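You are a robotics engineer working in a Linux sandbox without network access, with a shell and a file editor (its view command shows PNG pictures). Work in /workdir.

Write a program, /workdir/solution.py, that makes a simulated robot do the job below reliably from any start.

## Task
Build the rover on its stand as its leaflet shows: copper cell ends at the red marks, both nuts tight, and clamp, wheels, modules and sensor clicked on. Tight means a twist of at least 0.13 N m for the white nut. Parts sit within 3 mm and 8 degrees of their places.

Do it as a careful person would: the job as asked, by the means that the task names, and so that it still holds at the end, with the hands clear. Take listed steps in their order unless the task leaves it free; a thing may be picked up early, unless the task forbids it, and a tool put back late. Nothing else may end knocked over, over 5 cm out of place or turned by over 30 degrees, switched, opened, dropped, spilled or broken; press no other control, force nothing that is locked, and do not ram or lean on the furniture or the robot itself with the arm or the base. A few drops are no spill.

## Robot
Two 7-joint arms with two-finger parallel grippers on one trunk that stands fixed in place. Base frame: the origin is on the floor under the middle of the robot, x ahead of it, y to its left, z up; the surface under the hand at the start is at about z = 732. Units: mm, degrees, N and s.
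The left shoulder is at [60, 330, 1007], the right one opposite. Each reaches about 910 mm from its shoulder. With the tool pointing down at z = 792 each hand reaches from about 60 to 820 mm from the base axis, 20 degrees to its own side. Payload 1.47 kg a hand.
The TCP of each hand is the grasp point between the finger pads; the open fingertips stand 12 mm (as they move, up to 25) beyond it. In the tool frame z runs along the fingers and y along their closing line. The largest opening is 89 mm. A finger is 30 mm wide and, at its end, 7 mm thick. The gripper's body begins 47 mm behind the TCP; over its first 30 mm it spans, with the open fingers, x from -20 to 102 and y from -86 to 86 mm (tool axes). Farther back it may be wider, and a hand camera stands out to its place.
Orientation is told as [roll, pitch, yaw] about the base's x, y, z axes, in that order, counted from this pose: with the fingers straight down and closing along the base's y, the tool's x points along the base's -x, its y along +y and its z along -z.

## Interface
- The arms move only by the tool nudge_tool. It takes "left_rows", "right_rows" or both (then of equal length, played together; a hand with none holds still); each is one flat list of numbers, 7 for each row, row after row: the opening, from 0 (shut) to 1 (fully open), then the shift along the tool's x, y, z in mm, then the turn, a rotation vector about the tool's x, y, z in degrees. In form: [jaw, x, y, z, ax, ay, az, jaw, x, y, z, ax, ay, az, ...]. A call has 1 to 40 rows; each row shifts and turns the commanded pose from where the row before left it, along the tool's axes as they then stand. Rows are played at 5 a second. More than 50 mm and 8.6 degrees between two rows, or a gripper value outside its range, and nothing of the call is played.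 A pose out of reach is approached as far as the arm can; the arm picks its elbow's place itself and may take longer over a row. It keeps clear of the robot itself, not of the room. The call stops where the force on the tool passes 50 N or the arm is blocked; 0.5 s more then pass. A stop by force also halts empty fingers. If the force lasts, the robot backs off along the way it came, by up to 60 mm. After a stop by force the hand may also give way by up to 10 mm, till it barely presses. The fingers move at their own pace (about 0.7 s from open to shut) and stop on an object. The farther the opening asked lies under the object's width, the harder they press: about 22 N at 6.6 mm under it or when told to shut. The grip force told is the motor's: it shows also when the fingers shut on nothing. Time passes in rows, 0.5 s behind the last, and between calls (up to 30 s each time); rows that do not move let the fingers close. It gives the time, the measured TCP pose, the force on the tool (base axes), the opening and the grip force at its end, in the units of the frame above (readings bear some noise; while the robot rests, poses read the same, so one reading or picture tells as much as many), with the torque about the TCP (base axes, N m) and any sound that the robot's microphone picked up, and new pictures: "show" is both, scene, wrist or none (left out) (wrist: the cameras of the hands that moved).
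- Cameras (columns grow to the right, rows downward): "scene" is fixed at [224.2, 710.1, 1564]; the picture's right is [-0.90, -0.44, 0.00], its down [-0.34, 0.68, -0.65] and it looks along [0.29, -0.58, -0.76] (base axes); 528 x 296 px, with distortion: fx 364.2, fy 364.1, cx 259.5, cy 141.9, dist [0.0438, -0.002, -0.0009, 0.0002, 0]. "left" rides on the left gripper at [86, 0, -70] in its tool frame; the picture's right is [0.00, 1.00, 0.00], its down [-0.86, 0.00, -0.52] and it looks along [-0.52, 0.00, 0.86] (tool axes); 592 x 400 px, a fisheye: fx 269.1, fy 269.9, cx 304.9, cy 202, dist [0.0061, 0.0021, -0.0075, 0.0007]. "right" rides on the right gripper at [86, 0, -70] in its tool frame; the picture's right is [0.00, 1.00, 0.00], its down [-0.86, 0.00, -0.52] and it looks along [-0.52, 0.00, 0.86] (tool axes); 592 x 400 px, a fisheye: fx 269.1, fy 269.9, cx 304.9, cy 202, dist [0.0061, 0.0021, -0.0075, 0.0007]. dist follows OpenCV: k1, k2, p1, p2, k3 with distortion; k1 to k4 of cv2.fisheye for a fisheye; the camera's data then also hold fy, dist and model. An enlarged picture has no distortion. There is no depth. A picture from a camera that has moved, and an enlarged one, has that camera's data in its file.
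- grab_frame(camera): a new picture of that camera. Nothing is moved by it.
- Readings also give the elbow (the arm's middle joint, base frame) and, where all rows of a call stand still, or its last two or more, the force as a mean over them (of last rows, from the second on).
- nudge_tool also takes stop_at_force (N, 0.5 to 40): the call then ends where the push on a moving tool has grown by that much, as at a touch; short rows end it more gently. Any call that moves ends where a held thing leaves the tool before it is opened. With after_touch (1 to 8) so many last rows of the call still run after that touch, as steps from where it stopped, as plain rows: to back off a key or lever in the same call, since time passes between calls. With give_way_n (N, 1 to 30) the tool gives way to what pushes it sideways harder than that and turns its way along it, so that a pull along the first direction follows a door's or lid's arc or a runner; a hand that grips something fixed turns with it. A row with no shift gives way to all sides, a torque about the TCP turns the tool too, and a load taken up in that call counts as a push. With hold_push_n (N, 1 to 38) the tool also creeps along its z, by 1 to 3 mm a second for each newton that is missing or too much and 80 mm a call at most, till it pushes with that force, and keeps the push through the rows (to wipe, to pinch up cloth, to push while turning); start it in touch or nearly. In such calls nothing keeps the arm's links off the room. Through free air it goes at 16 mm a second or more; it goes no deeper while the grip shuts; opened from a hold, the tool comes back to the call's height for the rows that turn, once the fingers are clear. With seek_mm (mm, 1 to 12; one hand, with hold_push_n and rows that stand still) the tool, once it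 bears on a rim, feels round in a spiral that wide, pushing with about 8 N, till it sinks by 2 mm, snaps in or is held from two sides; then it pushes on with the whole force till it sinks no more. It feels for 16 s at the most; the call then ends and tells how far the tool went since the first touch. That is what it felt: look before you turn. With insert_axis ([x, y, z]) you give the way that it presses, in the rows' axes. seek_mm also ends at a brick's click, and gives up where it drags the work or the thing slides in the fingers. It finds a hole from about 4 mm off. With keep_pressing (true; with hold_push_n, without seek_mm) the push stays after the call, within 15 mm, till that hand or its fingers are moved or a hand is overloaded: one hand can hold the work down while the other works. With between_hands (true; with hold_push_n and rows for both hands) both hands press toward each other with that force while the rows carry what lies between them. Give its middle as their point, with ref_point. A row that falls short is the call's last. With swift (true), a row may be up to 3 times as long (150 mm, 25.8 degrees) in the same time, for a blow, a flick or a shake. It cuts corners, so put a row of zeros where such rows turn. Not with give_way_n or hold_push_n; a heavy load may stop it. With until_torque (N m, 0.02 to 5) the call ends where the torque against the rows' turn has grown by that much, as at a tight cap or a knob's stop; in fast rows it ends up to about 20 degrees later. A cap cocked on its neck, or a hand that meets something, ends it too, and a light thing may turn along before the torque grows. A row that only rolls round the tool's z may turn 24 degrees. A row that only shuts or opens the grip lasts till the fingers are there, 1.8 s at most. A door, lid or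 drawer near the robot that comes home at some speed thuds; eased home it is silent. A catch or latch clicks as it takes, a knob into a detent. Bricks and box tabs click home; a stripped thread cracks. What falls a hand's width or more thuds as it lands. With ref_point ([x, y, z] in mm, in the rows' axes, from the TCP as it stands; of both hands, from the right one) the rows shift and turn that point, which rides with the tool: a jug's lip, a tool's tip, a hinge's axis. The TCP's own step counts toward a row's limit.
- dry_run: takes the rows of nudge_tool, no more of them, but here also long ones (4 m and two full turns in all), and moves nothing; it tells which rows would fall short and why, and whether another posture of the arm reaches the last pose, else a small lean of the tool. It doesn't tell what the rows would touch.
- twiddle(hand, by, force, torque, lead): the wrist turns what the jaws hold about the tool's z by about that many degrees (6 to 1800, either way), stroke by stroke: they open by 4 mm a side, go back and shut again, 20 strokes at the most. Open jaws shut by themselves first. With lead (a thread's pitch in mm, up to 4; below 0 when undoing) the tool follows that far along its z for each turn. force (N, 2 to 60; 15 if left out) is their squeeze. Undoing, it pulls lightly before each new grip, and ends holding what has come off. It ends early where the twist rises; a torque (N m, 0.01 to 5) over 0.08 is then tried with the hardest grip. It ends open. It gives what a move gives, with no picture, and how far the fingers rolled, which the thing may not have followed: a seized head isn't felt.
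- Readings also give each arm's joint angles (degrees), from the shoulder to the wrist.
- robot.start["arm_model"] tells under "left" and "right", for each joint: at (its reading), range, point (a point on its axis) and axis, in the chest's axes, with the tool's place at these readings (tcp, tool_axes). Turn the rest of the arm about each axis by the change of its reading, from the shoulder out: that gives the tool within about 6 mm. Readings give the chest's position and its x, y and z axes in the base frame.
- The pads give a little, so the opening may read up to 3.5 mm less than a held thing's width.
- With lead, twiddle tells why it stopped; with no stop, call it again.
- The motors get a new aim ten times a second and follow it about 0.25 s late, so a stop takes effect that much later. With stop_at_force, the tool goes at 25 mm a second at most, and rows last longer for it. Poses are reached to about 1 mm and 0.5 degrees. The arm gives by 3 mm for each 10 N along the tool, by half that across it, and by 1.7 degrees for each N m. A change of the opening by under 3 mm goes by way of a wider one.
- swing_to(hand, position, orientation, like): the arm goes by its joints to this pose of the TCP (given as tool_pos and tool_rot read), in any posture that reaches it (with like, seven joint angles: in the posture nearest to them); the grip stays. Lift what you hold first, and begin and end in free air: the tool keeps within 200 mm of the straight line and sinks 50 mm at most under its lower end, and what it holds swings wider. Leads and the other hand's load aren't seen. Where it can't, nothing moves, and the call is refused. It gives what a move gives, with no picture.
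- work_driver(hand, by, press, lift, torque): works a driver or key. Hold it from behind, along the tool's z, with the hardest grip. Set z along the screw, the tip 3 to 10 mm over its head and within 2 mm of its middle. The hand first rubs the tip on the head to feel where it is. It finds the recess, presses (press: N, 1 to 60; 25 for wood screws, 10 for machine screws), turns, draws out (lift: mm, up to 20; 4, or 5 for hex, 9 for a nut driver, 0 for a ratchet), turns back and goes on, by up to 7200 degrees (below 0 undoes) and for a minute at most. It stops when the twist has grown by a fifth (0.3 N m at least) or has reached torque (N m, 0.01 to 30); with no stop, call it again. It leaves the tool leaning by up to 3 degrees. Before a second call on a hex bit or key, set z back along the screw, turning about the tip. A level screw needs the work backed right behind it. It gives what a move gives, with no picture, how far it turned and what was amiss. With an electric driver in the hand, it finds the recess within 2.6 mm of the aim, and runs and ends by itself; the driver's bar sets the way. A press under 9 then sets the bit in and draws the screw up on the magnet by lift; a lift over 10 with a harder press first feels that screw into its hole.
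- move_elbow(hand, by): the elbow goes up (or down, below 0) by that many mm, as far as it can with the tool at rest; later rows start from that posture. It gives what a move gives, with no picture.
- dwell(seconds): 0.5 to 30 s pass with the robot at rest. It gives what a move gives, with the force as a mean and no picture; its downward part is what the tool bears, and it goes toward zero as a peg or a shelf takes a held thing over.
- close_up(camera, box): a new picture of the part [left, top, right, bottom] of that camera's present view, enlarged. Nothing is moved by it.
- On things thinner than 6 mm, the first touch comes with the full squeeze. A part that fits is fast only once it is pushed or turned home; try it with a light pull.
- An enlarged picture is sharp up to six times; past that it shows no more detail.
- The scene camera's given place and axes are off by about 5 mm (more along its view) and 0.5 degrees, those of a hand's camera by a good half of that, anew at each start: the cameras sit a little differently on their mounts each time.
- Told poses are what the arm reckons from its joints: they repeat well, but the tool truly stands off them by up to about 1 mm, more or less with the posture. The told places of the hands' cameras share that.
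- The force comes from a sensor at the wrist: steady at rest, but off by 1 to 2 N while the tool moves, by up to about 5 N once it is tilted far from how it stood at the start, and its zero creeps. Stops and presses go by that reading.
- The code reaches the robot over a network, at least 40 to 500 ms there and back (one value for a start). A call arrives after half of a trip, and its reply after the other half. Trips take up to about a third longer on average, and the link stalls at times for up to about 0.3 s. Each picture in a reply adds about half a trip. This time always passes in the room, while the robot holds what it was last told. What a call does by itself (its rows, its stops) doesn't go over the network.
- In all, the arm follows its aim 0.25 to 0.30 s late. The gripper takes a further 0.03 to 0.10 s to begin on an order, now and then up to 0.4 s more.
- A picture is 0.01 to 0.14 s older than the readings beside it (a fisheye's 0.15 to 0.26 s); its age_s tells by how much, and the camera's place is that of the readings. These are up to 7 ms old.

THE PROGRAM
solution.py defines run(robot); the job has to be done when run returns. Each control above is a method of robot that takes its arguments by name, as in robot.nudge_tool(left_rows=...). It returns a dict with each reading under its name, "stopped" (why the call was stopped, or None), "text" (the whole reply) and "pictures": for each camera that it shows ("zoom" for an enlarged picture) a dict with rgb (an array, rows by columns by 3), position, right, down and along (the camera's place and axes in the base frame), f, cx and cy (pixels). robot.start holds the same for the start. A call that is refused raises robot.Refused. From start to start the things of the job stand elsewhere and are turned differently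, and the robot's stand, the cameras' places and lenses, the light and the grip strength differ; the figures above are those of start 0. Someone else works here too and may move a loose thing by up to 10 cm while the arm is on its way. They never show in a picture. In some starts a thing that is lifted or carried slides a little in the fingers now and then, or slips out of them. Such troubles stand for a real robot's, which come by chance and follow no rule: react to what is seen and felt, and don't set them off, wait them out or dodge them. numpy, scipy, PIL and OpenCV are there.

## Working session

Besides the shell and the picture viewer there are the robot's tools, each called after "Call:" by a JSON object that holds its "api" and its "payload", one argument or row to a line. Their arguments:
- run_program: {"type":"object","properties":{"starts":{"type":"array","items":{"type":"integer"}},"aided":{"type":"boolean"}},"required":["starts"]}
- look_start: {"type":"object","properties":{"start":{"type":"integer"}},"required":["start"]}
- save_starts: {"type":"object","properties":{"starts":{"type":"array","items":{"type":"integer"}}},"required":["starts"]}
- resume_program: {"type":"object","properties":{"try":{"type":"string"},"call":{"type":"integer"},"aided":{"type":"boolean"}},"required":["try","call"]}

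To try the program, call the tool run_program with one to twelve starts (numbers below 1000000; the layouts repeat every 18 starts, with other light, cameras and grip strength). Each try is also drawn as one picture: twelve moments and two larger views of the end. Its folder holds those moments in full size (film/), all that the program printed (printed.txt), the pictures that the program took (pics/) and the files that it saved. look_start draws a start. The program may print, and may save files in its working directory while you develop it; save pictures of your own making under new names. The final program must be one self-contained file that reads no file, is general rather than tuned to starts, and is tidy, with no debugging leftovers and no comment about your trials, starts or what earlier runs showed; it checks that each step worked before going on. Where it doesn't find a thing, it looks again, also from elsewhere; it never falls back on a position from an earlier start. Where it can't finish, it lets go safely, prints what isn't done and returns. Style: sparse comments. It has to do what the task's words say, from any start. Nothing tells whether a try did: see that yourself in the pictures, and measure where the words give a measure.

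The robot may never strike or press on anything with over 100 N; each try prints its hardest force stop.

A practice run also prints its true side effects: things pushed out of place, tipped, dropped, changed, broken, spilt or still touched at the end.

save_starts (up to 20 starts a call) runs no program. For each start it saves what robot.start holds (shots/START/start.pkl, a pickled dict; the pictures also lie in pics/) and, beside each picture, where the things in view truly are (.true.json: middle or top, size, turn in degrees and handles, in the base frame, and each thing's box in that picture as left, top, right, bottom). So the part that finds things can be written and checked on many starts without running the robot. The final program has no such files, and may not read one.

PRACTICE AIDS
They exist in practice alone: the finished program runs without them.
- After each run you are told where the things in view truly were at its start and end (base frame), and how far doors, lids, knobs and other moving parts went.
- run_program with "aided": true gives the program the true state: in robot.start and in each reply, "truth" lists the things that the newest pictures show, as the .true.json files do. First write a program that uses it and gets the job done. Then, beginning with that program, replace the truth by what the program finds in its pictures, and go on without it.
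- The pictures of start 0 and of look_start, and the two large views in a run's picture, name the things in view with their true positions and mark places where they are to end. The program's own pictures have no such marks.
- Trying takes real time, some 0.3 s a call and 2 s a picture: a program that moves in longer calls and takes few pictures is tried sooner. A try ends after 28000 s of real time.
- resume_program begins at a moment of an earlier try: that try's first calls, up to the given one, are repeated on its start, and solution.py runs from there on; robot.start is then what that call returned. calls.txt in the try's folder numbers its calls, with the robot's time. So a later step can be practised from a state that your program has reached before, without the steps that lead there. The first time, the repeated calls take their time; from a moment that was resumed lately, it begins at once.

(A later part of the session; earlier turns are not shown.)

```bash
cd /workdir; cat src/j_plan.py
```

```text
# ---------------------------------------------------------------- choosing grips

STANDOFF = 7.0
LEANS = (-35, -30, -25, -20, -10, 0, 15, 30, 45, 50, 55, 60, 65)


class Grasp:
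    """A way to take a part: pose is the part's pose as the grip needs it, grip the tool's pose on the part.

    With a goal, the part is only laid down there again."""

    def __init__(self, cost, hand, pose, grip, width, opening, goal=None):
        self.cost, self.hand, self.pose, self.grip = cost, hand, pose, grip
        self.width, self.opening, self.goal = width, opening, goal


def cheapest(grasps):
    possible = (grasp for grasp in grasps if grasp and np.isfinite(grasp.cost))
    return min(possible, key=lambda grasp: grasp.cost, default=None)


def reach_cost(hand, tools):
    tools = np.array(tools)
    raised = tools.copy()
    raised[:, 2, 3] += 55
    cost = hand.effort([*tools, *raised])
    return cost.reshape(2, -1).max(0) + np.maximum(-hand.side * tools[:, 1, 3] - 60, 0) / 150


def room_to_open(obstacles, tools, width):
    """The cost of each tool pose and the opening for it: wide where there is room."""
    openings = np.minimum([width + 13, width + 7], OPEN)
    costs = np.array([obstacles.cost(tools, opening) + 0.4 * k for k, opening in enumerate(openings)])
    shut = obstacles.cost(tools, width)
    return costs.min(0) + np.where(np.isfinite(shut), 0, np.inf), openings[costs.argmin(0)]


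def pinch_grips(kind, pinch, axes, now, later):
    """Tool poses with these axes that get much pad on the part, with their costs, best first.

    The tips stay off the table while the part's direction now points up, and if possible while later does."""
    _, width, middle, half = pinch
    face = np.array(list(itertools.product(*(np.linspace(-h, h, 7 + int(h / 5) if h else 1) for h in half)))) @ axes
    slide, depth = lattice(np.arange(-14, 15.0) * max(1, half.max() / 20), np.arange(-8, 11, 0.5)).T
    covered = ramp(15 - np.abs(face[:, 0] - slide[:, None]), 1, 4) * ramp(depth[:, None] - face[:, 2], 0.5, 3)
    hold = covered.mean(1) * max(1, half.max() / 15) - 0.006 * np.abs(slide) - 0.003 * np.abs(depth - 4)
    tips = middle + slide[:, None] * axes[:, 0] + depth[:, None] * axes[:, 2]
    sunk, drop = ((kind.corners @ up).min() + 2.2 - tips @ up + np.abs(up @ axes) @ (15, width / 2 + 7, 0)
                  for up in (now, later))
    cost = 2 * (1 - hold) + 3 * ramp(hold, 0.25, 0.12) + np.where(drop > 0, 2 + drop / 5, 0)
    cost[(sunk > 0) | (drop > 14) | (hold < 0.12)] = np.inf
    best, picks = cost.argmin(), set()
    for aside, back in itertools.product((0, -7, 7, -16, 16, -28, 28), (-99, 2, 4)):
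        near = (np.abs(slide - slide[best] - aside) < 1.2) & (depth <= depth[best] - back)
        picks.add(np.where(near, cost, np.inf).argmin())
    return [(frame(tips[k] - axes[:, 2] * tip_depth(width), axes), cost[k])
            for k in sorted(picks, key=cost.__getitem__) if cost[k] < cost[best] + 1.5]


def clear_of_table(tool, width, floor):
    """The tool's pose, raised if the fingertips would reach the table."""
    return shifted(tool, Z * max(0, floor + 1.2 - apply(tool, hand_points(round(width))[0])[:, 2].min()))


class Planner:
    """Works out how one of some hands can take a part."""

    def __init__(self, bench, part, hands=()):
        self.bench, self.part, self.kind, self.hands, room = bench, part, part.kind, hands, bench.room
        loose = [(other.kind.shape, other.pose) for other in bench.loose() if other is not part]
        self.beside, self.around = Obstacles(room, loose), Obstacles(room, loose + bench.assembly(part))
        by_wheels = (np.abs(apply(inverse(bench.chassis), room.points)[..., :2] - (-71, 0)) < (55, 95)).all(-1)
        free = room.bare & ~by_wheels & (self.around.tight < room.floor + 1)
        self.space = ndimage.distance_transform_edt(free) * room.STEP
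        self.spots, self.known_places = room.points[::10, ::10][self.space[::10, ::10] > 12], {}

    def switching(self, hand):
        return 0.0 if hand is self.bench.hand else 0.8

    def seat_costs(self, job):
        """How cramped each of a job's grips is at the seat by loose things."""
        seat = self.bench.seat_of(job)
        seats = [seat, shifted(seat, -self.bench.chassis[:3, :3] @ job.way * (job.depth + STANDOFF))]
        free = self.beside.gaps(seats, self.kind.points, self.beside.tight)[0].min() > 1
        return np.array([self.beside.cost(seats @ grip, width + 6).max() if free else np.inf
                         for grip, width, _ in job.grips])

    def fitting(self, job, pose, hands):
        """The best grasp that takes the part from a pose straight to its seat."""
        options = [(pose @ twin, grip, width, handicap + cramped)
                   for (grip, width, handicap), cramped in zip(job.grips, self.seat_costs(job))
                   for twin in self.kind.twins if (pose @ twin @ grip)[2, 2] < -0.85]
        if not options:
            return None
        starts, grips, widths, handicaps = map(np.array, zip(*options))
        picks, puts, openings = starts @ grips, self.bench.seat_of(job) @ grips, np.zeros(len(options))
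        cost = handicaps + np.degrees(np.arccos(np.minimum(-picks[:, 2, 2], 1))) / 20
        for width in set(widths):
            at = widths == width
            cramped, openings[at] = room_to_open(self.around, picks[at], width)
            cost[at] += cramped
        order = [k for k in np.argsort(cost)[:40] if np.isfinite(cost[k])]
        found = []
        for hand in hands if order else ():
            reach = reach_cost(hand, [*picks[order], *puts[order]]).reshape(2, -1).sum(0)
            total = cost[order] + reach + self.switching(hand)
            k = order[total.argmin()]
            found.append(Grasp(total.min(), hand, *options[k][:3], openings[k]))
        return cheapest(found)

    def pinchable(self, pose, closing, up):
        """The twins of a pose in which a closing axis is near level, grouped by the direction that points up."""
        starts = [start for start in (pose @ twin for twin in self.kind.twins)
                  if abs(start[2, :3] @ closing) < 0.6 and abs(up @ closing) < 0.25]
        if self.kind.spin is not None and starts:
            skews = [abs(start[2, :3] @ closing) - start[2, :3] @ up for start in starts]
            return [[start for start, skew in zip(starts, skews) if skew < min(skews) + 0.05]]
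        groups = {}
        for start in starts:
            groups.setdefault(tuple(np.round(start[2, :3] * 2)), []).append(start)
        return groups.values()

    def pinching(self, starts, pinch, closing, lean, up):
        """Options for taking the part at a lean: each a cost, a pose, a grip, a width and an opening."""
        now, width, best = starts[0][2, :3], pinch[1], None
        down = -unit(now - closing * (now @ closing))
        axes = turn(closing * lean) @ np.column_stack([np.cross(closing, down), closing, down])
        end_lean = np.degrees(np.arctan2(axes[:, 0] @ up, -axes[:, 2] @ up))
        for grip, weakness in pinch_grips(self.kind, pinch, axes, now, up) if -36 < end_lean < 66 else ():
            if best is None or best[0].min() > weakness + 0.3:
                cost, openings = room_to_open(self.around, np.array(starts) @ grip, width)
                if best is None or cost.min() + weakness < best[0].min():
                    best = cost + weakness, openings, grip
        if best is None:
            return []
        leaning = sum(abs(a) / 40 + 0.3 * (abs(a - 15) > 47) for a in (lean, end_lean)) + 3 * abs(now @ closing)
        return [(cost + leaning, start, best[2], width, opening)
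                for cost, opening, start in zip(*best[:2], starts) if np.isfinite(cost)]

    def turning(self, pose, up, hands):
        """Grasps that can set the part down with its direction up pointing upward, best first."""
        options, found, up = [], [], self.kind.released(pose[2, :3], up)
        for pinch, sign in itertools.product(self.kind.pinches, (1, -1)):
            for starts, lean in itertools.product(self.pinchable(pose, sign * pinch[0], up), LEANS):
                options += self.pinching(starts, pinch, sign * pinch[0], lean, up)
        for hand in hands if options else ():
            reach = reach_cost(hand, [start @ grip for _, start, grip, _, _ in options]) + self.switching(hand)
            found += [Grasp(option[0] + extra, hand, *option[1:])
                      for option, extra in zip(options, reach) if np.isfinite(extra)]
        best = {(grasp.hand, id(grasp.grip)): grasp for grasp in sorted(found, key=lambda grasp: -grasp.cost)}
        return sorted(best.values(), key=lambda grasp: grasp.cost)

    def places(self, up, near):
        """Free places on the mat for the part with its direction up pointing upward, and their costs."""
        key = tuple(np.round(up, 2))
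        if key not in self.known_places:
            bases = np.array([self.kind.resting(turn(Z * yaw) @ onto(up, Z), Z * self.bench.room.floor)
                              for yaw in range(0, 360, 30)])
            outlines = np.array([apply(base, self.kind.points[::len(self.kind.points) // 60 + 1]) for base in bases])
            clearance = self.space[self.bench.room.cells(self.spots[:, None, None] + outlines)].min(-1)
            self.known_places[key] = bases, np.where(clearance > 7, ramp(clearance, 42, 7), np.inf)
        bases, cramped = self.known_places[key]
        far = np.maximum(self.spots[:, 0] - 600, 0) / 150 + np.linalg.norm(self.spots[:, :2] - near[:2], axis=1) / 500
        cost, keep = cramped + far[:, None], []
        for k in np.argsort(cost.min(1)):
            if len(keep) < 30 and all(np.linalg.norm(self.spots[k] - self.spots[other]) > 25 for other in keep):
                keep.append(k)
        poses = [shifted(base, self.spots[k] * (1, 1, 0)) for k in keep for base in bases]
        return np.reshape(poses, (-1, 4, 4)), cost[keep].ravel()

    def laying(self, grasp, goals, cramped, count):
        """The best few of some goals for a grasp, as grasps."""
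        puts = goals @ grasp.grip
        puts += clear_of_table(puts[0], grasp.width, self.bench.room.floor) - puts[0]
        cost = cramped + self.around.cost(puts, min(grasp.width + 10, OPEN))
        order = [k for k in np.argsort(cost)[:150] if np.isfinite(cost[k])]
        if not order:
            return []
        cost = grasp.cost + cost[order] + reach_cost(grasp.hand, puts[order])
        return [Grasp(cost[k], grasp.hand, grasp.pose, grasp.grip, grasp.width, grasp.opening, goals[order[k]])
                for k in np.argsort(cost)[:count] if np.isfinite(cost[k])]

    def moving(self, pose, up, onward=None, tries=1):
        """A grasp and a free place to lay the part down. onward(pose) gives the grasp that would go on from there."""
        grasps = self.turning(pose, up, self.hands)[:4]
        if not grasps or not len(self.spots):
            return None
        places, best = self.places(self.kind.released(pose[2, :3], up), pose[:3, 3]), None
        ranked = sorted((option for grasp in grasps for option in self.laying(grasp, *places, tries)),
                        key=lambda grasp: grasp.cost)
        for count, grasp in enumerate(ranked[:2 * tries]):
            if best and count >= tries / 3:
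                break
            if onward:
                later = onward(self.kind.settled(grasp.goal, self.bench.room.floor))
                grasp.cost += 1 + later.cost if later else np.inf
            best = cheapest([best, grasp])
        return best

    def pushes(self, yaw):
        """Ways to move the part toward a heading: before the shut fingers, or drawn along in a rough pinch.

        Each is a cost, an opening, and the tool's poses before and after."""
        part, axes = self.part, turn(Z * yaw)
        points, stroke = apply(part.pose, self.kind.points), 35 * axes[:, 0]
        ahead, across, up = ((points - part.middle * (1, 1, 0)) @ axes).T
        ends = np.array([points, points + stroke]) + 3 * Z
        run = min(1, *(shape.cast(*apply(inverse(pose), ends))[0].min() for shape, pose in self.bench.neighbours(part)))
        cramped = 10 * (1 - run) + 4 * ramp(self.space[self.bench.room.cells(points + run * stroke)].mean(), 35, 0)
        for height, roll in itertools.product(np.arange(up.min() + 3, up.max() - 2, 4), range(0, 360, 90)):
            behind = ahead[(up > height) & (np.abs(across) < 15)].min(initial=0)
            places = [(behind - (12 if roll % 180 else 19), 0, 0, 1)]
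            for out in np.linspace(0, ahead.max() + 9, 6) if roll % 180 == 0 else ():
                between = across[(up > height) & (np.abs(ahead - out) < 17)]
                if (up[np.abs(ahead - out) < 12] > height + 2).any() and 5 < np.ptp(between) < OPEN - 10:
                    opening = min(5 * np.ceil(np.ptp(between) / 5) + 10, OPEN)
                    places.append((out, (between.min() + between.max()) / 2, opening, out / 30))
            for out, aside, opening, handicap in places:
                spot = np.r_[part.middle[:2], 0] + axes @ (out, aside, height + tip_depth(max(opening - 12, 0)))
                start = frame(spot, hand_axes(yaw + roll))
                yield cramped + handicap + (height - up.min()) / 15, opening, start, shifted(start, stroke)

    def shoving(self):
        """The hand, opening and poses that best bring the part into the open."""
        pushes = [push for yaw in range(0, 360, 15) for push in self.pushes(yaw)]
        if not pushes:
            return None
        (cost, openings, starts, ends), everything = map(np.array, zip(*pushes)), self.bench.obstacles()
        for opening in set(openings):
            at = openings == opening
            cost[at] += everything.cost(starts[at], opening) + self.around.cost(ends[at], opening)
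            cost[at] += self.around.cost((starts[at] + ends[at]) / 2, opening)
        order = np.argsort(cost)[:40]
        totals = np.array([cost[order] + reach_cost(hand, ends[order]) + self.switching(hand) for hand in self.hands])
        side, k = np.unravel_index(totals.argmin(), totals.shape)
        return (self.hands[side], *pushes[order[k]][1:]) if np.isfinite(totals.min()) else None

    def route(self, job, pose):
        """The first grasp on the way to the seat. A part that lies on the wrong face is turned face by face."""
        kind, hands, wanted = self.kind, self.bench.hands, job.seat[2, :3]
        faces = sorted([wanted, *kind.ups], key=lambda up: kind.tilt(up, wanted))

        def turning_on(goal):
            limit = min(kind.tilt(T[2, :3], wanted) for T in (pose, goal))
            nearer = (self.turning(goal, up, hands) for up in faces if kind.tilt(up, wanted) < max(limit - 10, 1))
            return next((grasps[0] for grasps in nearer if grasps), None)

        best = self.fitting(job, pose, self.hands)
        if best is None or best.cost > 5:
            best = cheapest([best, self.moving(pose, wanted, lambda goal: self.fitting(job, goal, hands), 12)])
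        for up in faces:
            best = best or self.moving(pose, up, turning_on, 6)
        return best
```

```bash
cd /workdir; cat src/k_work.py
```

```text
# ---------------------------------------------------------------- handling parts

class Handler(Bench):
    """Takes, carries and fits parts."""

    def hover(self, part, tool, width):
        top = apply(part.pose, part.kind.corners)[:, 2].max()
        tips = apply(tool, [(x, 0, tip_depth(width)) for x in both(15)])[:, 2].min()
        return max(38.0, top - tips + 14)

    def pick(self, job, part, grasp):
        hand, kind, others = self.hand, part.kind, self.neighbours(part)
        tool = grasp.pose @ grasp.grip
        rise, back = self.hover(part, tool, grasp.width), (Z - tool[:3, 1] * tool[2, 1]) / (1 - tool[2, 1] ** 2)
        hand.opening = grasp.opening
        self.travel(shifted(tool, back * rise))
        view = hand.look(box_points(kind.shape, grasp.pose, 7))
        part.pose = self.confirm(part, grasp.pose, view, others)
        tool = part.pose @ grasp.grip
        aim = hand.command(view, tool)
        hand.move(shifted(aim, back * (rise - 8)))
        if hand.move(*(shifted(aim, back * z) for z in (4, 2, 0)), stop_at_force=5)["stopped"]:
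            raise Trouble(f"the fingers met something beside the {kind.name}")
        offset = (inverse(tool) @ hand.pose)[:3, 3] * (1, 0, 1)
        hand.set_opening(max(grasp.width - 10, 0))
        if not grasp.width - 4.5 < hand.gap < grasp.width + 2.5:
            hand.set_opening(grasp.opening)
            raise Trouble(f"the fingers did not close on the {kind.name}")
        self.held, self.grip, self.width = part, grasp.grip @ frame(offset), grasp.width
        if not self.on_stud(job, part):
            out = self.way_out(part, tool)
            hand.move(shifted(aim, 2 * Z), shifted(aim, out + 4 * Z), shifted(aim, out + rise * Z), step=15)
            self.check_hold()

    def way_out(self, part, tool):
        """The level shift that brings a part on the table out from under the rover."""
        roof, around, points = Obstacles(self.room, self.assembly()), self.obstacles(part), part.kind.points
        if part.bottom > self.floor + 12 or roof.gaps(part.pose, points, roof.tight)[0] > -12:
            return np.zeros(3)
        beside = Obstacles(self.room, [(other.kind.shape, other.pose) for other in self.loose() if other is not part])
        shifts = np.array([turn(Z * yaw)[0] * length for length in range(3, 60, 3) for yaw in range(0, 360, 15)])
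        poses, further = (np.array([shifted(part.pose, shift + unit(shift) * more + 4 * Z) for shift in shifts])
                          for more in (0, 3))
        cost = (np.linalg.norm(shifts, axis=1)
                + 200 * (roof.gaps(poses, points, roof.tight)[0] < -12)
                + 60 * (beside.gaps(further, points, beside.tight)[0] < 0)
                + np.minimum(5 * around.cost(further @ inverse(part.pose) @ tool, self.width), 80))
        return (further[cost.argmin()] - part.pose)[:3, 3] * (1, 1, 0)

    def confirm(self, part, pose, view, others):
        """The pose of an inspected part as it shows from the hand that is about to take it."""
        kind = part.kind
        if view.hides(apply(pose, kind.points), others).mean() > 0.7:
            return pose
        if colour_match(kind, pose, view, 4, others)[0][0] < 0.3:
            raise Lost(part, "has gone")
        fit = fit_near(kind, pose, view, others)
        if fit.quality < 0.42:
            raise Trouble(f"the {kind.name} has shifted")
        free = loose_freedoms(kind, fit.pose, view, 1, 3, 1, 2)
        fit = Fit(kind.shape, fit.pose, [view, part.view], free, others, search=False)
        return laid_flat(kind, fit, view, others, self.floor).pose

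    def check_hold(self):
        part = self.held
        part.pose = self.hand.pose @ inverse(self.grip)
        if self.hand.gap < max(self.width - 5, 3):
            self.held = None
            raise Lost(part, "slipped out of the fingers")

    def carry(self, goal):
        try:
            self.travel(goal)
        finally:
            self.check_hold()

    def sight_held(self, view):
        """Corrects the grip from a picture of the held part."""
        kind, best = self.held.kind, None
        pivot = shifted(view.tool, view.tool[:3, 2] * (tip_depth(self.width) - 3))
        pose = view.tool @ inverse(self.grip)
        for slide, spread in ((0, dict(x=0.5, z=0.6, b=2.5)), (2, dict(x=0.6, z=2.5, b=6))):
            free = without_spin(kind, pose, freedoms(view.tool[:3, :3], **spread, y=0.5, a=0.7, c=0.7))
            free[:, :3] += np.radians(np.cross(free[:, 3:], (pose - pivot)[:3, 3]))
            fit = Fit(kind.shape, shifted(pose, slide * view.tool[:3, 2]), [view], free, self.assembly())
            if best is None or fit.quality > best.quality + 0.06:
                best = fit
        if best.quality < 0.33:
            raise Trouble(f"the {kind.name} sits askew in the fingers")
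        self.grip = inverse(best.pose) @ view.tool
        return best.pose

    def withdraw(self, opening, rise):
        hand = self.hand
        hand.set_opening(min(opening, OPEN))
        hand.reach(shifted(hand.aim, 5 * Z), shifted(hand.aim, rise * Z), step=12)

    def put_down(self, goal, sighted=True):
        hand, part, kind = self.hand, self.held, self.held.kind
        self.carry(shifted(clear_of_table(goal @ self.grip, self.width, self.floor), 25 * Z))
        view = hand.look(box_points(kind.shape, part.pose, 6))
        if sighted:
            self.sight_held(view)
        part.pose = kind.resting(goal[:3, :3], np.r_[apply(goal, kind.middle)[:2], self.floor])
        aim = hand.command(view, clear_of_table(part.pose @ self.grip, self.width, self.floor))
        rise = self.hover(part, aim, self.width)
        hand.move(shifted(aim, 14 * Z))
        hand.move(*(shifted(aim, z * Z) for z in (3, 2, 1, 0, -0.6)), stop_at_force=3)
        self.check_hold()
        may_topple = part.bottom > self.floor + 2 or not sighted or kind not in (MOTOR, WHEEL)
        part.pose, self.held = kind.settled(part.pose, self.floor), None
        self.withdraw(self.width + 10, rise)
        if may_topple and not self.identify(part):
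            raise Lost(part, "did not stay where it was laid")

    def shove(self, part):
        """Moves a part that cannot be taken into the open, if there is a way; it then has to be found again."""
        push = Planner(self, part, self.hands).shoving()
        if push:
            hand, opening, start, end = push
            self.use(hand)
            hand.opening = opening
            self.travel(shifted(start, Z * self.hover(part, start, opening)))
            if not hand.move(start, step=5, stop_at_force=4)["stopped"]:
                hand.set_opening(0)
                hand.move(end, step=4, stop_at_force=6)
                hand.set_opening(opening)
                part.pose = shifted(part.pose, (hand.pose - start)[:3, 3] * (0.8, 0.8, 0))
            raise Lost(part, "had to be moved clear")

    def base_fit(self, job, view):
        """The job's seat as a view shows it."""
        base = job.base and job.base.part
        shape, pose = (base.kind.shape, self.chassis @ base.fitted) if base else (CHASSIS, self.chassis)
        fit = Fit(shape, pose, [view], freedoms(x=0.7, y=0.7, c=0.5, z=0.15), self.assembly(base)[1:])
        if fit.quality < 0.35:
            wide = Fit(shape, pose, [view], freedoms(x=4, y=4, c=2.5, z=0.5, a=0.5, b=0.5), self.assembly(base)[1:])
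            fit = wide if wide.quality > 0.5 else fit
        if fit.quality > 0.5:
            level = shifted(fit.pose, Z * (pose - fit.pose)[2, 3])
            if base:
                base.fitted = inverse(self.chassis) @ level
            else:
                self.play = inverse(self.hand.chassis) @ level
        return (fit.pose if fit.quality > 0.35 else pose) @ job.seat

    def line_up(self, view, goal, way):
        hand = self.hand
        hand.move(hand.command(view, goal), step=4)
        for _ in range(2):
            error = twist_between(hand.pose, goal)
            if np.linalg.norm(np.cross(error[:3], way)) < 0.5:
                break
            hand.move(moved(hand.aim, 0.7 * error))

    def bring_to_seat(self, job, way):
        """Lines the held part up just short of its seat, and gives the tool's pose at the end of its way."""
        hand, kind, seat, planned = self.hand, job.kind, self.seat_of(job), self.grip
        self.carry(shifted(seat @ self.grip, -way * (job.depth + STANDOFF)))
        view = hand.look([*box_points(kind.shape, self.held.pose, 3), *box_points(kind.shape, seat, 25)])
        view.covers.append((kind.shape, self.sight_held(view)))
        shift, swing = apart(planned, self.grip)
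        if shift > 5 or swing > 8:
            raise Trouble(f"the {kind.name} has slid in the fingers")
        goal = shifted(self.base_fit(job, view) @ self.grip, -job.drop * way)
        self.line_up(view, shifted(goal, -way * (job.depth - job.drop + 3)), way)
        return goal

    def push_home(self, job, goal, way):
        """Whether the held part went on as far as it should."""
        hand, snaps = self.hand, self.link.snaps

        def short():
            self.check_hold()
            return (goal - hand.pose)[:3, 3] @ way

        allowed = THREAD + 1.3 if job.kind is NUT else 1.2
        hand.move(shifted(hand.aim, way * (short() + 0.7 * (not job.drop))), step=1.3, stop_at_force=5)
        if self.link.snaps == snaps and short() > allowed:
            hand.press(way, 9, seek_mm=3)
        if job.clicks:
            return self.click(way, snaps)
        if not job.drop and job.kind is not NUT:
            hand.press(way, 8)
        return short() < allowed + 0.3

    def click(self, way, snaps):
        for force in (8, 16, 25):
            self.hand.press(way, force)
            if self.link.snaps > snaps:
                return True
        return False

    def insert(self, job):
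        """Puts the held part on its seat, and gives that seat as it was last seen."""
        way = self.chassis[:3, :3] @ job.way
        for _ in range(3):
            goal = self.bring_to_seat(job, way)
            if self.push_home(job, goal, way):
                return goal @ inverse(self.grip)
            self.hand.reach(shifted(goal, -way * (job.depth - job.drop + STANDOFF)), step=4)
        raise Trouble(f"the {job.name} did not go on")

    def on_stud(self, job, part):
        """Whether the part is a nut on the job's stud. Its thread may have caught, so it must not be lifted."""
        offset = apply(inverse(self.seat_of(job)), part.pose[:3, 3])
        upright = part.kind is job.kind is NUT and part.pose[2, 2] > 0.98
        return upright and np.hypot(*offset[:2]) < 2.5 and -2 < offset[2] < THREAD + 2

    def attach(self, job):
        hand, part = self.hand, self.held
        seat = frame(np.r_[part.middle[:2], self.seat_of(job)[2, 3]]) if self.on_stud(job, part) else self.insert(job)
        part.pose, self.held = hand.pose @ inverse(self.grip), None
        firm = job.kind is not NUT or self.tighten(seat)
        self.withdraw(max(self.width + 5, hand.opening), 45)
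        if not firm:
            raise Trouble(f"the {job.name} did not come tight")
        if not job.clicks and not self.sight_seated(job, part):
            if not self.identify(part):
                raise Lost(part, "did not stay on its seat")
            if not job.kind.lies_at(part.pose, self.seat_of(job)):
                raise Trouble(f"the {job.name} sits askew")

    def tighten(self, seat):
        """Whether the nut in the fingers could be turned until it was tight.

        Between turns the fingertips go as low on the nut as the deck's sockets allow."""
        hand, low = self.hand, seat[:3, 3] + Z * (9.3 + tip_depth(self.width))
        for _ in range(12):
            lead = 0.8 if hand.pose[2, 3] > low[2] + 2 else 0.2
            stopped = self.link.call("twiddle", hand=hand.name, by=360, force=15, torque=0.2, lead=lead)["stopped"]
            hand.aim, hand.opening = hand.pose, hand.gap
            if "torque" in (stopped or ""):
                return True
            if hand.gap < self.width + 4:
                hand.set_opening(self.width + 11)
                low = low - 0.4 * Z
            hand.move(frame(low, hand.aim[:3, :3]), step=2, stop_at_force=5)
        return False

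    def sight_seated(self, job, part):
        """Whether a picture shows the part on its seat; its pose becomes what the picture shows."""
        kind = job.kind
        view = self.hand.look(box_points(kind.shape, self.seat_of(job), 25))
        view.covers.append((kind.shape, self.seat_of(job)))
        seat = self.base_fit(job, view)
        view.covers.pop()
        axes = np.column_stack([np.cross(job.way, X), X, -job.way])
        free = without_spin(kind, seat, freedoms(self.chassis[:3, :3] @ axes, z=2, a=2.5, b=2.5, x=0.4, y=0.4, c=0.7))
        fit = Fit(kind.shape, seat, [view], free, self.assembly())
        part.pose, part.view = fit.pose, view
        return fit.quality > 0.35 and kind.lies_at(fit.pose, seat)
```

```bash
cd /workdir; cat src/l_build.py; cat dev/main5.py; cat dev/wrap.py
```

```text
# ---------------------------------------------------------------- the job

def spacing(part, kind, pose):
    """The level distance from a part to another kind of part at a pose."""
    ours, theirs = (apply(T, sort.points[::3])[:, :2] for sort, T in ((part.kind, part.pose), (kind, pose)))
    return np.linalg.norm(ours[:, None] - theirs, axis=-1).min()


class Builder(Handler):
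    def aside(self, part, hands):
        planner = Planner(self, part, hands)
        ups = sorted(part.kind.ups, key=lambda up: part.kind.tilt(up, part.pose[2, :3]))
        return next(filter(None, (planner.moving(part.pose, up) for up in ups)), None)

    def route(self, job, part, hands):
        return Planner(self, part, hands).route(job, part.pose)

    def choose(self, job):
        """The next part to take for a job, a way to plan its grasp, and that grasp. It may be one that is in the way.

        A part that has fallen onto the rover goes first."""
        parts = [part for part in self.loose(job.kind) if np.isfinite(Planner(self, part).seat_costs(job).min())]
        found = [(part, grasp) for part in parts for grasp in [self.route(job, part, self.hands)] if grasp]
        if found:
            part, grasp = min(found, key=lambda pair: pair[1].cost - 20 * (pair[0].bottom > self.floor + STAND - 5))
            return part, partial(self.route, job), grasp
        if parts and parts[0].propped:
            self.shove(parts[0])
        places = [part.pose for part in parts] or [self.seat_of(job)]
        gaps = {other: min(spacing(other, job.kind, pose) + 99 * (pose is other.pose) for pose in places)
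                for other in self.loose()}
        for other in sorted(gaps, key=gaps.get):
            grasp = gaps[other] < 70 and self.aside(other, self.hands)
            if grasp:
                return other, self.aside, grasp
        if parts:
            self.shove(parts[0])
            raise Lost(parts[0], "cannot be taken as it seems to lie")
        if gaps and min(gaps.values()) < 30:
            self.shove(min(gaps, key=gaps.get))
        raise Trouble(f"the seat of the {job.name} is blocked")

    def take(self, job):
        """Picks up the part that a job needs moved next."""
        part, plan, grasp = self.choose(job)
        self.use(grasp.hand)
        for other in self.loose():
            if other is not part and other.view is None and spacing(other, part.kind, part.pose) < 30:
                with suppress(Trouble):
                    self.inspect(other, split_yaw(self.hand.aim)[0])
        for _ in range(3):
            self.use(grasp.hand)
            yaw = split_yaw(grasp.pose @ grasp.grip)[0] + 40 * grasp.hand.side
            if not self.inspect(part, yaw) and not self.identify(part):
                raise Lost(part, "is not where it was")
            grasp = plan(part, [self.hand]) or plan(part, self.hands)
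            if grasp is None:
                break
            if grasp.hand is self.hand:
                self.pick(job, part, grasp)
                return grasp
        raise Trouble(f"the {part.kind.name} cannot be taken where it lies")

    def read_mark(self, job):
        """Turns a cell's seat so that its copper end comes to the red mark."""
        seat = self.seat_of(job)
        self.use_nearer_hand(seat[:3, 3])
        self.look_from_above(seat[:3, 3], 175, heading(self.chassis[:3, 0]) + 180 * (self.hand.side > 0))
        view = self.hand.look(box_points(CELL.shape, seat, 35))
        seat = self.base_fit(job, view)
        marks = np.array([[(x, y, z - job.seat[2, 3]) for x in np.linspace(-3, 3, 7)]
                          for y, z in ((27.4, 14.3), (16, 2.7))])
        ahead, behind = (redness(view, apply(seat, marks * (1, side, 1))) for side in (1, -1))
        if abs(ahead - behind) < 0.2:
            raise Trouble(f"the red mark for {job.name} was not made out")
        if behind > ahead:
            job.seat = job.seat @ frame(axes=turn(Z * 180))

    def fit_part(self, job):
        if not self.loose(job.kind):
            self.look_for(job.kind)
        if not self.loose(job.kind):
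            raise Trouble(f"no {job.kind.name} was found")
        if job.kind is CELL:
            self.read_mark(job)
        part = self.fallen_home(job) or self.put_on(job)
        job.part, part.fitted = part, inverse(self.chassis) @ self.seat_of(job)

    def fallen_home(self, job):
        """A part that already lies on a seat where it needs no push or turn."""
        if not job.clicks and job.kind is not NUT:
            return next((part for part in self.loose(job.kind) if job.kind.lies_at(part.pose, self.seat_of(job))), None)

    def put_on(self, job):
        for _ in range(7):
            grasp, part = self.take(job), self.held
            if grasp.goal is None or self.on_stud(job, part):
                self.attach(job)
                return part
            self.put_down(grasp.goal)
        raise Trouble(f"the {job.kind.name} would not lie as needed")

    def lay_aside(self):
        part = self.held
        planner, grasp = Planner(self, part), Grasp(0, self.hand, part.pose, self.grip, self.width, OPEN)
        found = planner.laying(grasp, *planner.places(part.kind.level(part.pose[:3, :3])[2], part.middle), 1)
        if not found:
            raise Trouble(f"there is no room to lay the {part.kind.name} down")
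        self.put_down(found[0].goal, sighted=False)

    def stand_clear(self):
        """After trouble: lifts the hand and lays down what it holds."""
        hand = self.hand
        hand.aim = hand.pose
        hand.play([STILL] * 2)
        if self.held:
            self.check_hold()
        hand.move(shifted(hand.aim, Z * np.clip(TABLE_HEIGHT + 110 - hand.aim[2, 3], 0, 50)), step=12)
        if hand.contorted:
            self.park()
        if self.held:
            self.check_hold()
            self.lay_aside()

    def persist(self, name, step, tries):
        """Carries out a step; after trouble it stands clear, looks for what was lost and tries again."""
        trouble = None
        for _ in range(tries):
            try:
                if trouble:
                    self.stand_clear()
                while self.lost:
                    part = self.lost.pop()
                    self.look_for(part.kind, part.middle)
                return step()
            except Exception as new:
                trouble = new
                print(f"{name}: {trouble}")
                self.hand.setbacks.append(self.hand.goal)
                if isinstance(trouble, Lost):
                    self.parts.remove(trouble.part)
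                    self.lost.append(trouble.part)
                    self.ruled_out = []
        raise trouble

    def retire(self):
        """Lays down what is held and takes the hand away."""
        for _ in range(3):
            with suppress(Exception):
                self.stand_clear()
                return self.park()


def run(robot):
    builder, jobs = Builder(robot), leaflet()
    try:
        builder.persist("survey", builder.survey, 4)
        for job in jobs:
            builder.persist(job.name, partial(builder.fit_part, job), 12)
        print("The rover is built.")
    except Exception as trouble:
        print(f"Stopped, as {trouble}. Not done:", ", ".join(job.name for job in jobs if job.part is None))
    finally:
        builder.retire()
VERBOSE=False
# practice only: goes on from a saved state, with the job's part lost
STATE,JOB,HAND,NEAR='/workdir/runs/022_start86/state_457.gz','sensor',1,(580,-180,740)
def main(robot):
    jobs=leaflet(); b=load_state(robot,STATE,jobs); b.link.readings=dict(robot.start)
    for h in b.hands: h.offset=np.zeros(3); h.aim=h.pose; h.opening=h.gap
    if abs(b.hands[0].chassis[2,3]-b.hands[1].chassis[2,3])>1e-6: b.hands[1].agree_with(b.hands[0])
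    b.hand=b.hands[HAND]; job=[j for j in jobs if j.name==JOB][0]
    p=b.loose(job.kind)[0]; b.parts.remove(p); p.pose=frame(np.array(NEAR)-p.kind.middle); b.lost.append(p)
    try: b.persist(job.name,partial(b.fit_part,job),6); print('done')
    except Trouble as t: print('GAVE UP',t)
    b.retire(); print('t',_S['t'],'calls',_S['calls'],'cpu %.0f'%time.process_time())

# ======== DEV ONLY ========
import os, sys, time, pickle, re, traceback, resource
np.set_printoptions(precision=2,suppress=True,linewidth=200)
_LOG=open('log.txt','w'); _S={'t':0,'n':0,'calls':0,'pics':0}
def log(*a): print('%6.1f'%_S['t'],*a,file=_LOG,flush=True)
def _draw(view,items,name,step=0.8,size=560):
    im=(255*np.clip(view.image/np.percentile(view.image,99.5),0,1)**0.7).astype(np.uint8)[:,:,::-1].copy()
    for k,(s,T) in enumerate(items):
        p,t,n=visible_edges(s,T,view,step,[it for j,it in enumerate(items) if j!=k])
        for u,v in view.project(p): cv2.circle(im,(int(round(u*16)),int(round(v*16))),10,(0,255,0),-1,cv2.LINE_AA,4)
    _S['n']+=1; cv2.putText(im,'%d %s'%(_S['n'],name),(3,18),0,0.6,(0,255,255),2)
    cv2.imwrite('v%03d.jpg'%_S['n'],im,[cv2.IMWRITE_JPEG_QUALITY,88]); return 'v%03d'%_S['n']
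def _keep(view,**more):
    pickle.dump(dict(lens=view.lens,rgb=view.rgb,camera=view.camera,tool=view.tool,gap=view.gap,balance=view.balance,**more),open('v%03d.pkl'%_S['n'],'wb'))
def _wrap(cls,name):
    old=getattr(cls,name)
    def deco(f): setattr(cls,name,lambda self,*a,**k: f(old,self,*a,**k))
    return deco
def _names(things):
    nm={id(k.shape):k.name for k in KINDS}
    return [(nm.get(id(s),'chassis'),T) for s,T in things]
@_wrap(Hand,'view')
def _(old,self,picture):
    v=old(self,picture); v.rgb=picture['rgb']; v.gap=self.gap; v.balance=self.balance; return v
@_wrap(Link,'call')
def _(old,self,control,**k):
    r=old(self,control,**k); _S['calls']+=1; _S['t']=r.get('time_s',_S['t'])
    if r.get('truth'): _S['truth']=r['truth']
    o=' '.join('%s=%s'%(a[:5],b) for a,b in k.items() if not a.endswith('_rows') and a not in('position','orientation','like','box','camera','insert_axis'))
    if control not in('close_up','grab_frame'):
        h='left' if 'left_rows' in k or k.get('hand')=='left' else 'right'
        extra=[l for l in r['text'].split('\n') if not re.match(r'(left_|right_|chest|time_s|\w+ joints allow)',l) and l.strip()]
        if o or r['stopped'] or VERBOSE or 'heard' in r['text']: log('   #%d'%_S['calls'],control[:5],o,np.array(r[h+'_tool_pos']),'F',np.array(r[h+'_force']),'gap',r[h+'_finger_gap'],'|',re.sub(r'; the commanded pose.*|the force on the tool changed by|as much as was|\(\w+ hand\)','',' / '.join(extra))[:400])
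    return r
def _rel(A,B):
    D=inverse(A)@B; return np.r_[D[:3,3],turn_of(D[:3,:3])]
_F=[]; _fit=Fit.__init__
def _finit(self,*a,**k): _fit(self,*a,**k); _F.append(self); del _F[:-6]
Fit.__init__=_finit
def _qs(n): return [round(float(f.quality),2) for f in _F[-n:]]
@_wrap(Bench,'get_bearings')
def _(old,self,pose):
    old(self,pose); h=self.hand; log('bearings',h.name,'mount',_rel(np.eye(4),h.mount),'chassis',h.chassis[:3,3],turn_of(h.chassis[:3,:3]),h.balance)
@_wrap(Bench,'search')
def _(old,self,*a,**k):
    n=list(self.parts); r=old(self,*a,**k); log('search',[(p.kind.name,*p.middle.round().astype(int).tolist()) for p in self.parts if p not in n]); return r
@_wrap(Bench,'inspect')
def _(old,self,part,*a):
    before=part.pose; look=self.hand.look; seen=[]
    self.hand.look=lambda *a: seen.append(look(*a)) or seen[-1]
    r=None
    try: r=old(self,part,*a); return r
    finally:
        del self.hand.look
        if seen: log('inspect' if r else 'NOT inspected',part.kind.name,part.middle,'up',part.pose[2,:3],'moved',np.round(apart(before,part.pose),1),_qs(2),_draw(seen[-1],[(part.kind.shape,part.pose)],'inspect')); _keep(seen[-1],kind=part.kind.name,pose=before,others=_names(self.neighbours(part)))
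@_wrap(Handler,'confirm')
def _(old,self,part,pose,view,others):
    new=pose
    try: new=old(self,part,pose,view,others); return new
    finally: log('confirm',_rel(pose,new),_qs(3),_draw(view,[(part.kind.shape,new)],'confirm')); _keep(view,kind=part.kind.name,pose=pose,others=_names(others))
@_wrap(Handler,'pick')
def _(old,self,job,part,g):
    lean=lambda T:round(np.degrees(np.arctan2(T[2,0],-T[2,2])))
    log('PICK #%d'%_S['calls'],part.kind.name,g.hand.name,'cost %.1f w %.0f open %.0f lean'%(g.cost,g.width,g.opening),lean(g.pose@g.grip),'' if g.goal is None else ('to',lean(g.goal@g.grip),g.goal[:3,3].round()))
    old(self,job,part,g); log('  picked gap',self.hand.gap,'force',self.hand.reading('grasp_force'))
@_wrap(Handler,'sight_held')
def _(old,self,view):
    g=self.grip; kind=self.held.kind
    try: return old(self,view)
    finally: log('held',_rel(g,self.grip),_qs(2),_draw(view,[(kind.shape,view.tool@inverse(self.grip))],'held')); _keep(view,kind=kind.name,pose=view.tool@inverse(g),others=_names(self.assembly()))
@_wrap(Handler,'base_fit')
def _(old,self,job,view):
    was=self.seat_of(job); seat=old(self,job,view); base=seat@inverse(job.seat)
    log('base',_rel(was@inverse(job.seat),base),'play',_rel(np.eye(4),self.play)[[0,1,5]],_qs(1),_draw(view,[(job.base.kind.shape if job.base else CHASSIS,base)],'base')); return seat
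@_wrap(Handler,'line_up')
def _(old,self,view,goal,way):
    c=_S['calls']; old(self,view,goal,way); log('lined',twist_between(self.hand.pose,goal),_S['calls']-c,'goal',goal[:3,3])
@_wrap(Handler,'push_home')
def _(old,self,job,goal,way):
    r=old(self,job,goal,way); C=inverse(self.chassis); log('PUSHED' if r else 'NOT HOME',twist_between(C@goal,C@self.hand.pose)); return r
@_wrap(Handler,'sight_seated')
def _(old,self,job,part):
    base=self.base_fit; seen=[]
    self.base_fit=lambda *a: seen.append(base(*a)) or seen[-1]
    r=old(self,job,part); del self.base_fit; C=inverse(self.chassis); M=frame(part.kind.middle)
    log('SEATED' if r else 'NOT SEATED',job.name,twist_between(C@seen[-1]@M,C@part.pose@M),_qs(1),_draw(part.view,[(part.kind.shape,part.pose)],'verify')); _keep(part.view,kind=part.kind.name,pose=self.seat_of(job),others=_names(self.assembly())); return r
@_wrap(Bench,'identify')
def _(old,self,part,*more):
    look=Hand.look; seen=[]; before=part.pose
    Hand.look=lambda *a: seen.append(look(*a)) or seen[-1]
    try: r=old(self,part,*more)
    finally: Hand.look=look
    for v in seen: n=_draw(v,[(part.kind.shape,part.pose)],'identify'); _keep(v,kind=part.kind.name,pose=before,others=_names(self.neighbours(part)))
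    log('IDENTIFY',r,part.kind.name,part.middle,'up',part.pose[2,:3],'top',round(_S.get('top',0),1),'q',_S.get('q'),'truth',_truth(self,part),n); return r
def _truth(b,part):
    ts=[t for t in _S.get('truth',[]) if part.kind.name in t['name'] and 'centre' in t]
    return min((np.array(t['centre'],float) for t in ts),key=lambda c:np.linalg.norm(c-part.middle),default=None)
@_wrap(Locator,'fit')
def _(old,self):
    t=time.process_time(); r=old(self); _S['top']=self.floor+self.lifts[-1]; _S['q']='%.2f %.0fs'%(r.quality if r else 0,time.process_time()-t); return r
@_wrap(Handler,'way_out')
def _(old,self,*a):
    r=old(self,*a)
    if r.any(): log('WAY OUT',r)
    return r
@_wrap(Handler,'shove')
def _(old,self,part):
    log('SHOVE',part.kind.name,part.middle,'up',part.pose[2,:3]); return old(self,part)
@_wrap(Bench,'find')
def _(old,self,kind,views,near):
    for v in views: n=_draw(v,[],'find'); _keep(v,kind=kind.name,pose=np.eye(4),others=_names(self.things()))
    log('FIND',kind.name,n,'near',near); return old(self,kind,views,near)
_redness=redness
def redness(*a): r=_redness(*a); log('red %.2f'%r); return r
@_wrap(Builder,'persist')
def _(old,self,name,step,tries):
    if name!='survey': save_state(self,_S['jobs'](),_S['calls'])
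    _S['job']=name; log('=====',name,'#%d'%_S['calls'],'cpu %.0f'%time.process_time(),'rss',resource.getrusage(0).ru_maxrss//1000); return old(self,name,step,tries)
_print=print
def print(*a,**k):
    if 'file' not in k: log('PRINT',*a)
    if 'file' not in k and sys.exc_info()[1] is not None and not isinstance(sys.exc_info()[1],Trouble): log(traceback.format_exc())
    _print(*a,**k)
_leaflet=leaflet
def leaflet():
    jobs=_leaflet(); _S['jobs']=lambda: jobs; return jobs
def _known():
    k={n:v for n,v in globals().items() if isinstance(v,(Kind,Shape)) or (isinstance(v,type) and v.__module__==Bench.__module__)}
    k.update({'shape '+x.name:x.shape for x in KINDS}); return k
def save_state(b,jobs,name):
    ids={id(v):n for n,v in _known().items()}; ids[id(b.link.robot)]='robot'
    class P(pickle.Pickler):
        def persistent_id(self,o): return 'none' if isinstance(o,View) else ids.get(id(o))
    r=b.link.readings; b.link.readings={k:v for k,v in r.items() if k!='pictures'}
    import gzip
    with gzip.open('state_%s.gz'%name,'wb',1) as f: P(f).dump((b,[(j.part,j.seat) for j in jobs],{k:v for k,v in _S.items() if k!="jobs"}))
    b.link.readings=r
def load_state(robot,path,jobs):
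    import gzip
    k=_known(); k['robot']=robot; k['none']=None
    class U(pickle.Unpickler):
        def persistent_load(self,n): return k[n]
    b,parts,s=U(gzip.open(path,'rb')).load(); _S.update(s)
    for j,p in zip(jobs,parts): j.part,j.seat=p
    return b
@_wrap(Hand,'reach')
def _(old,self,*path,**k):
    try: return old(self,*path,**k)
    except Trouble:
        log('REACH',twist_between(self.pose,path[-1]),path[-1][:3,3],self.reading('joint angles'),self.arm.solve(path[-1]),self.link.readings['text'][-300:]); raise
_run=run
def run(robot):
    try: main(robot)
    except Exception: log(traceback.format_exc()); print('CRASH',traceback.format_exc()[-300:])
```

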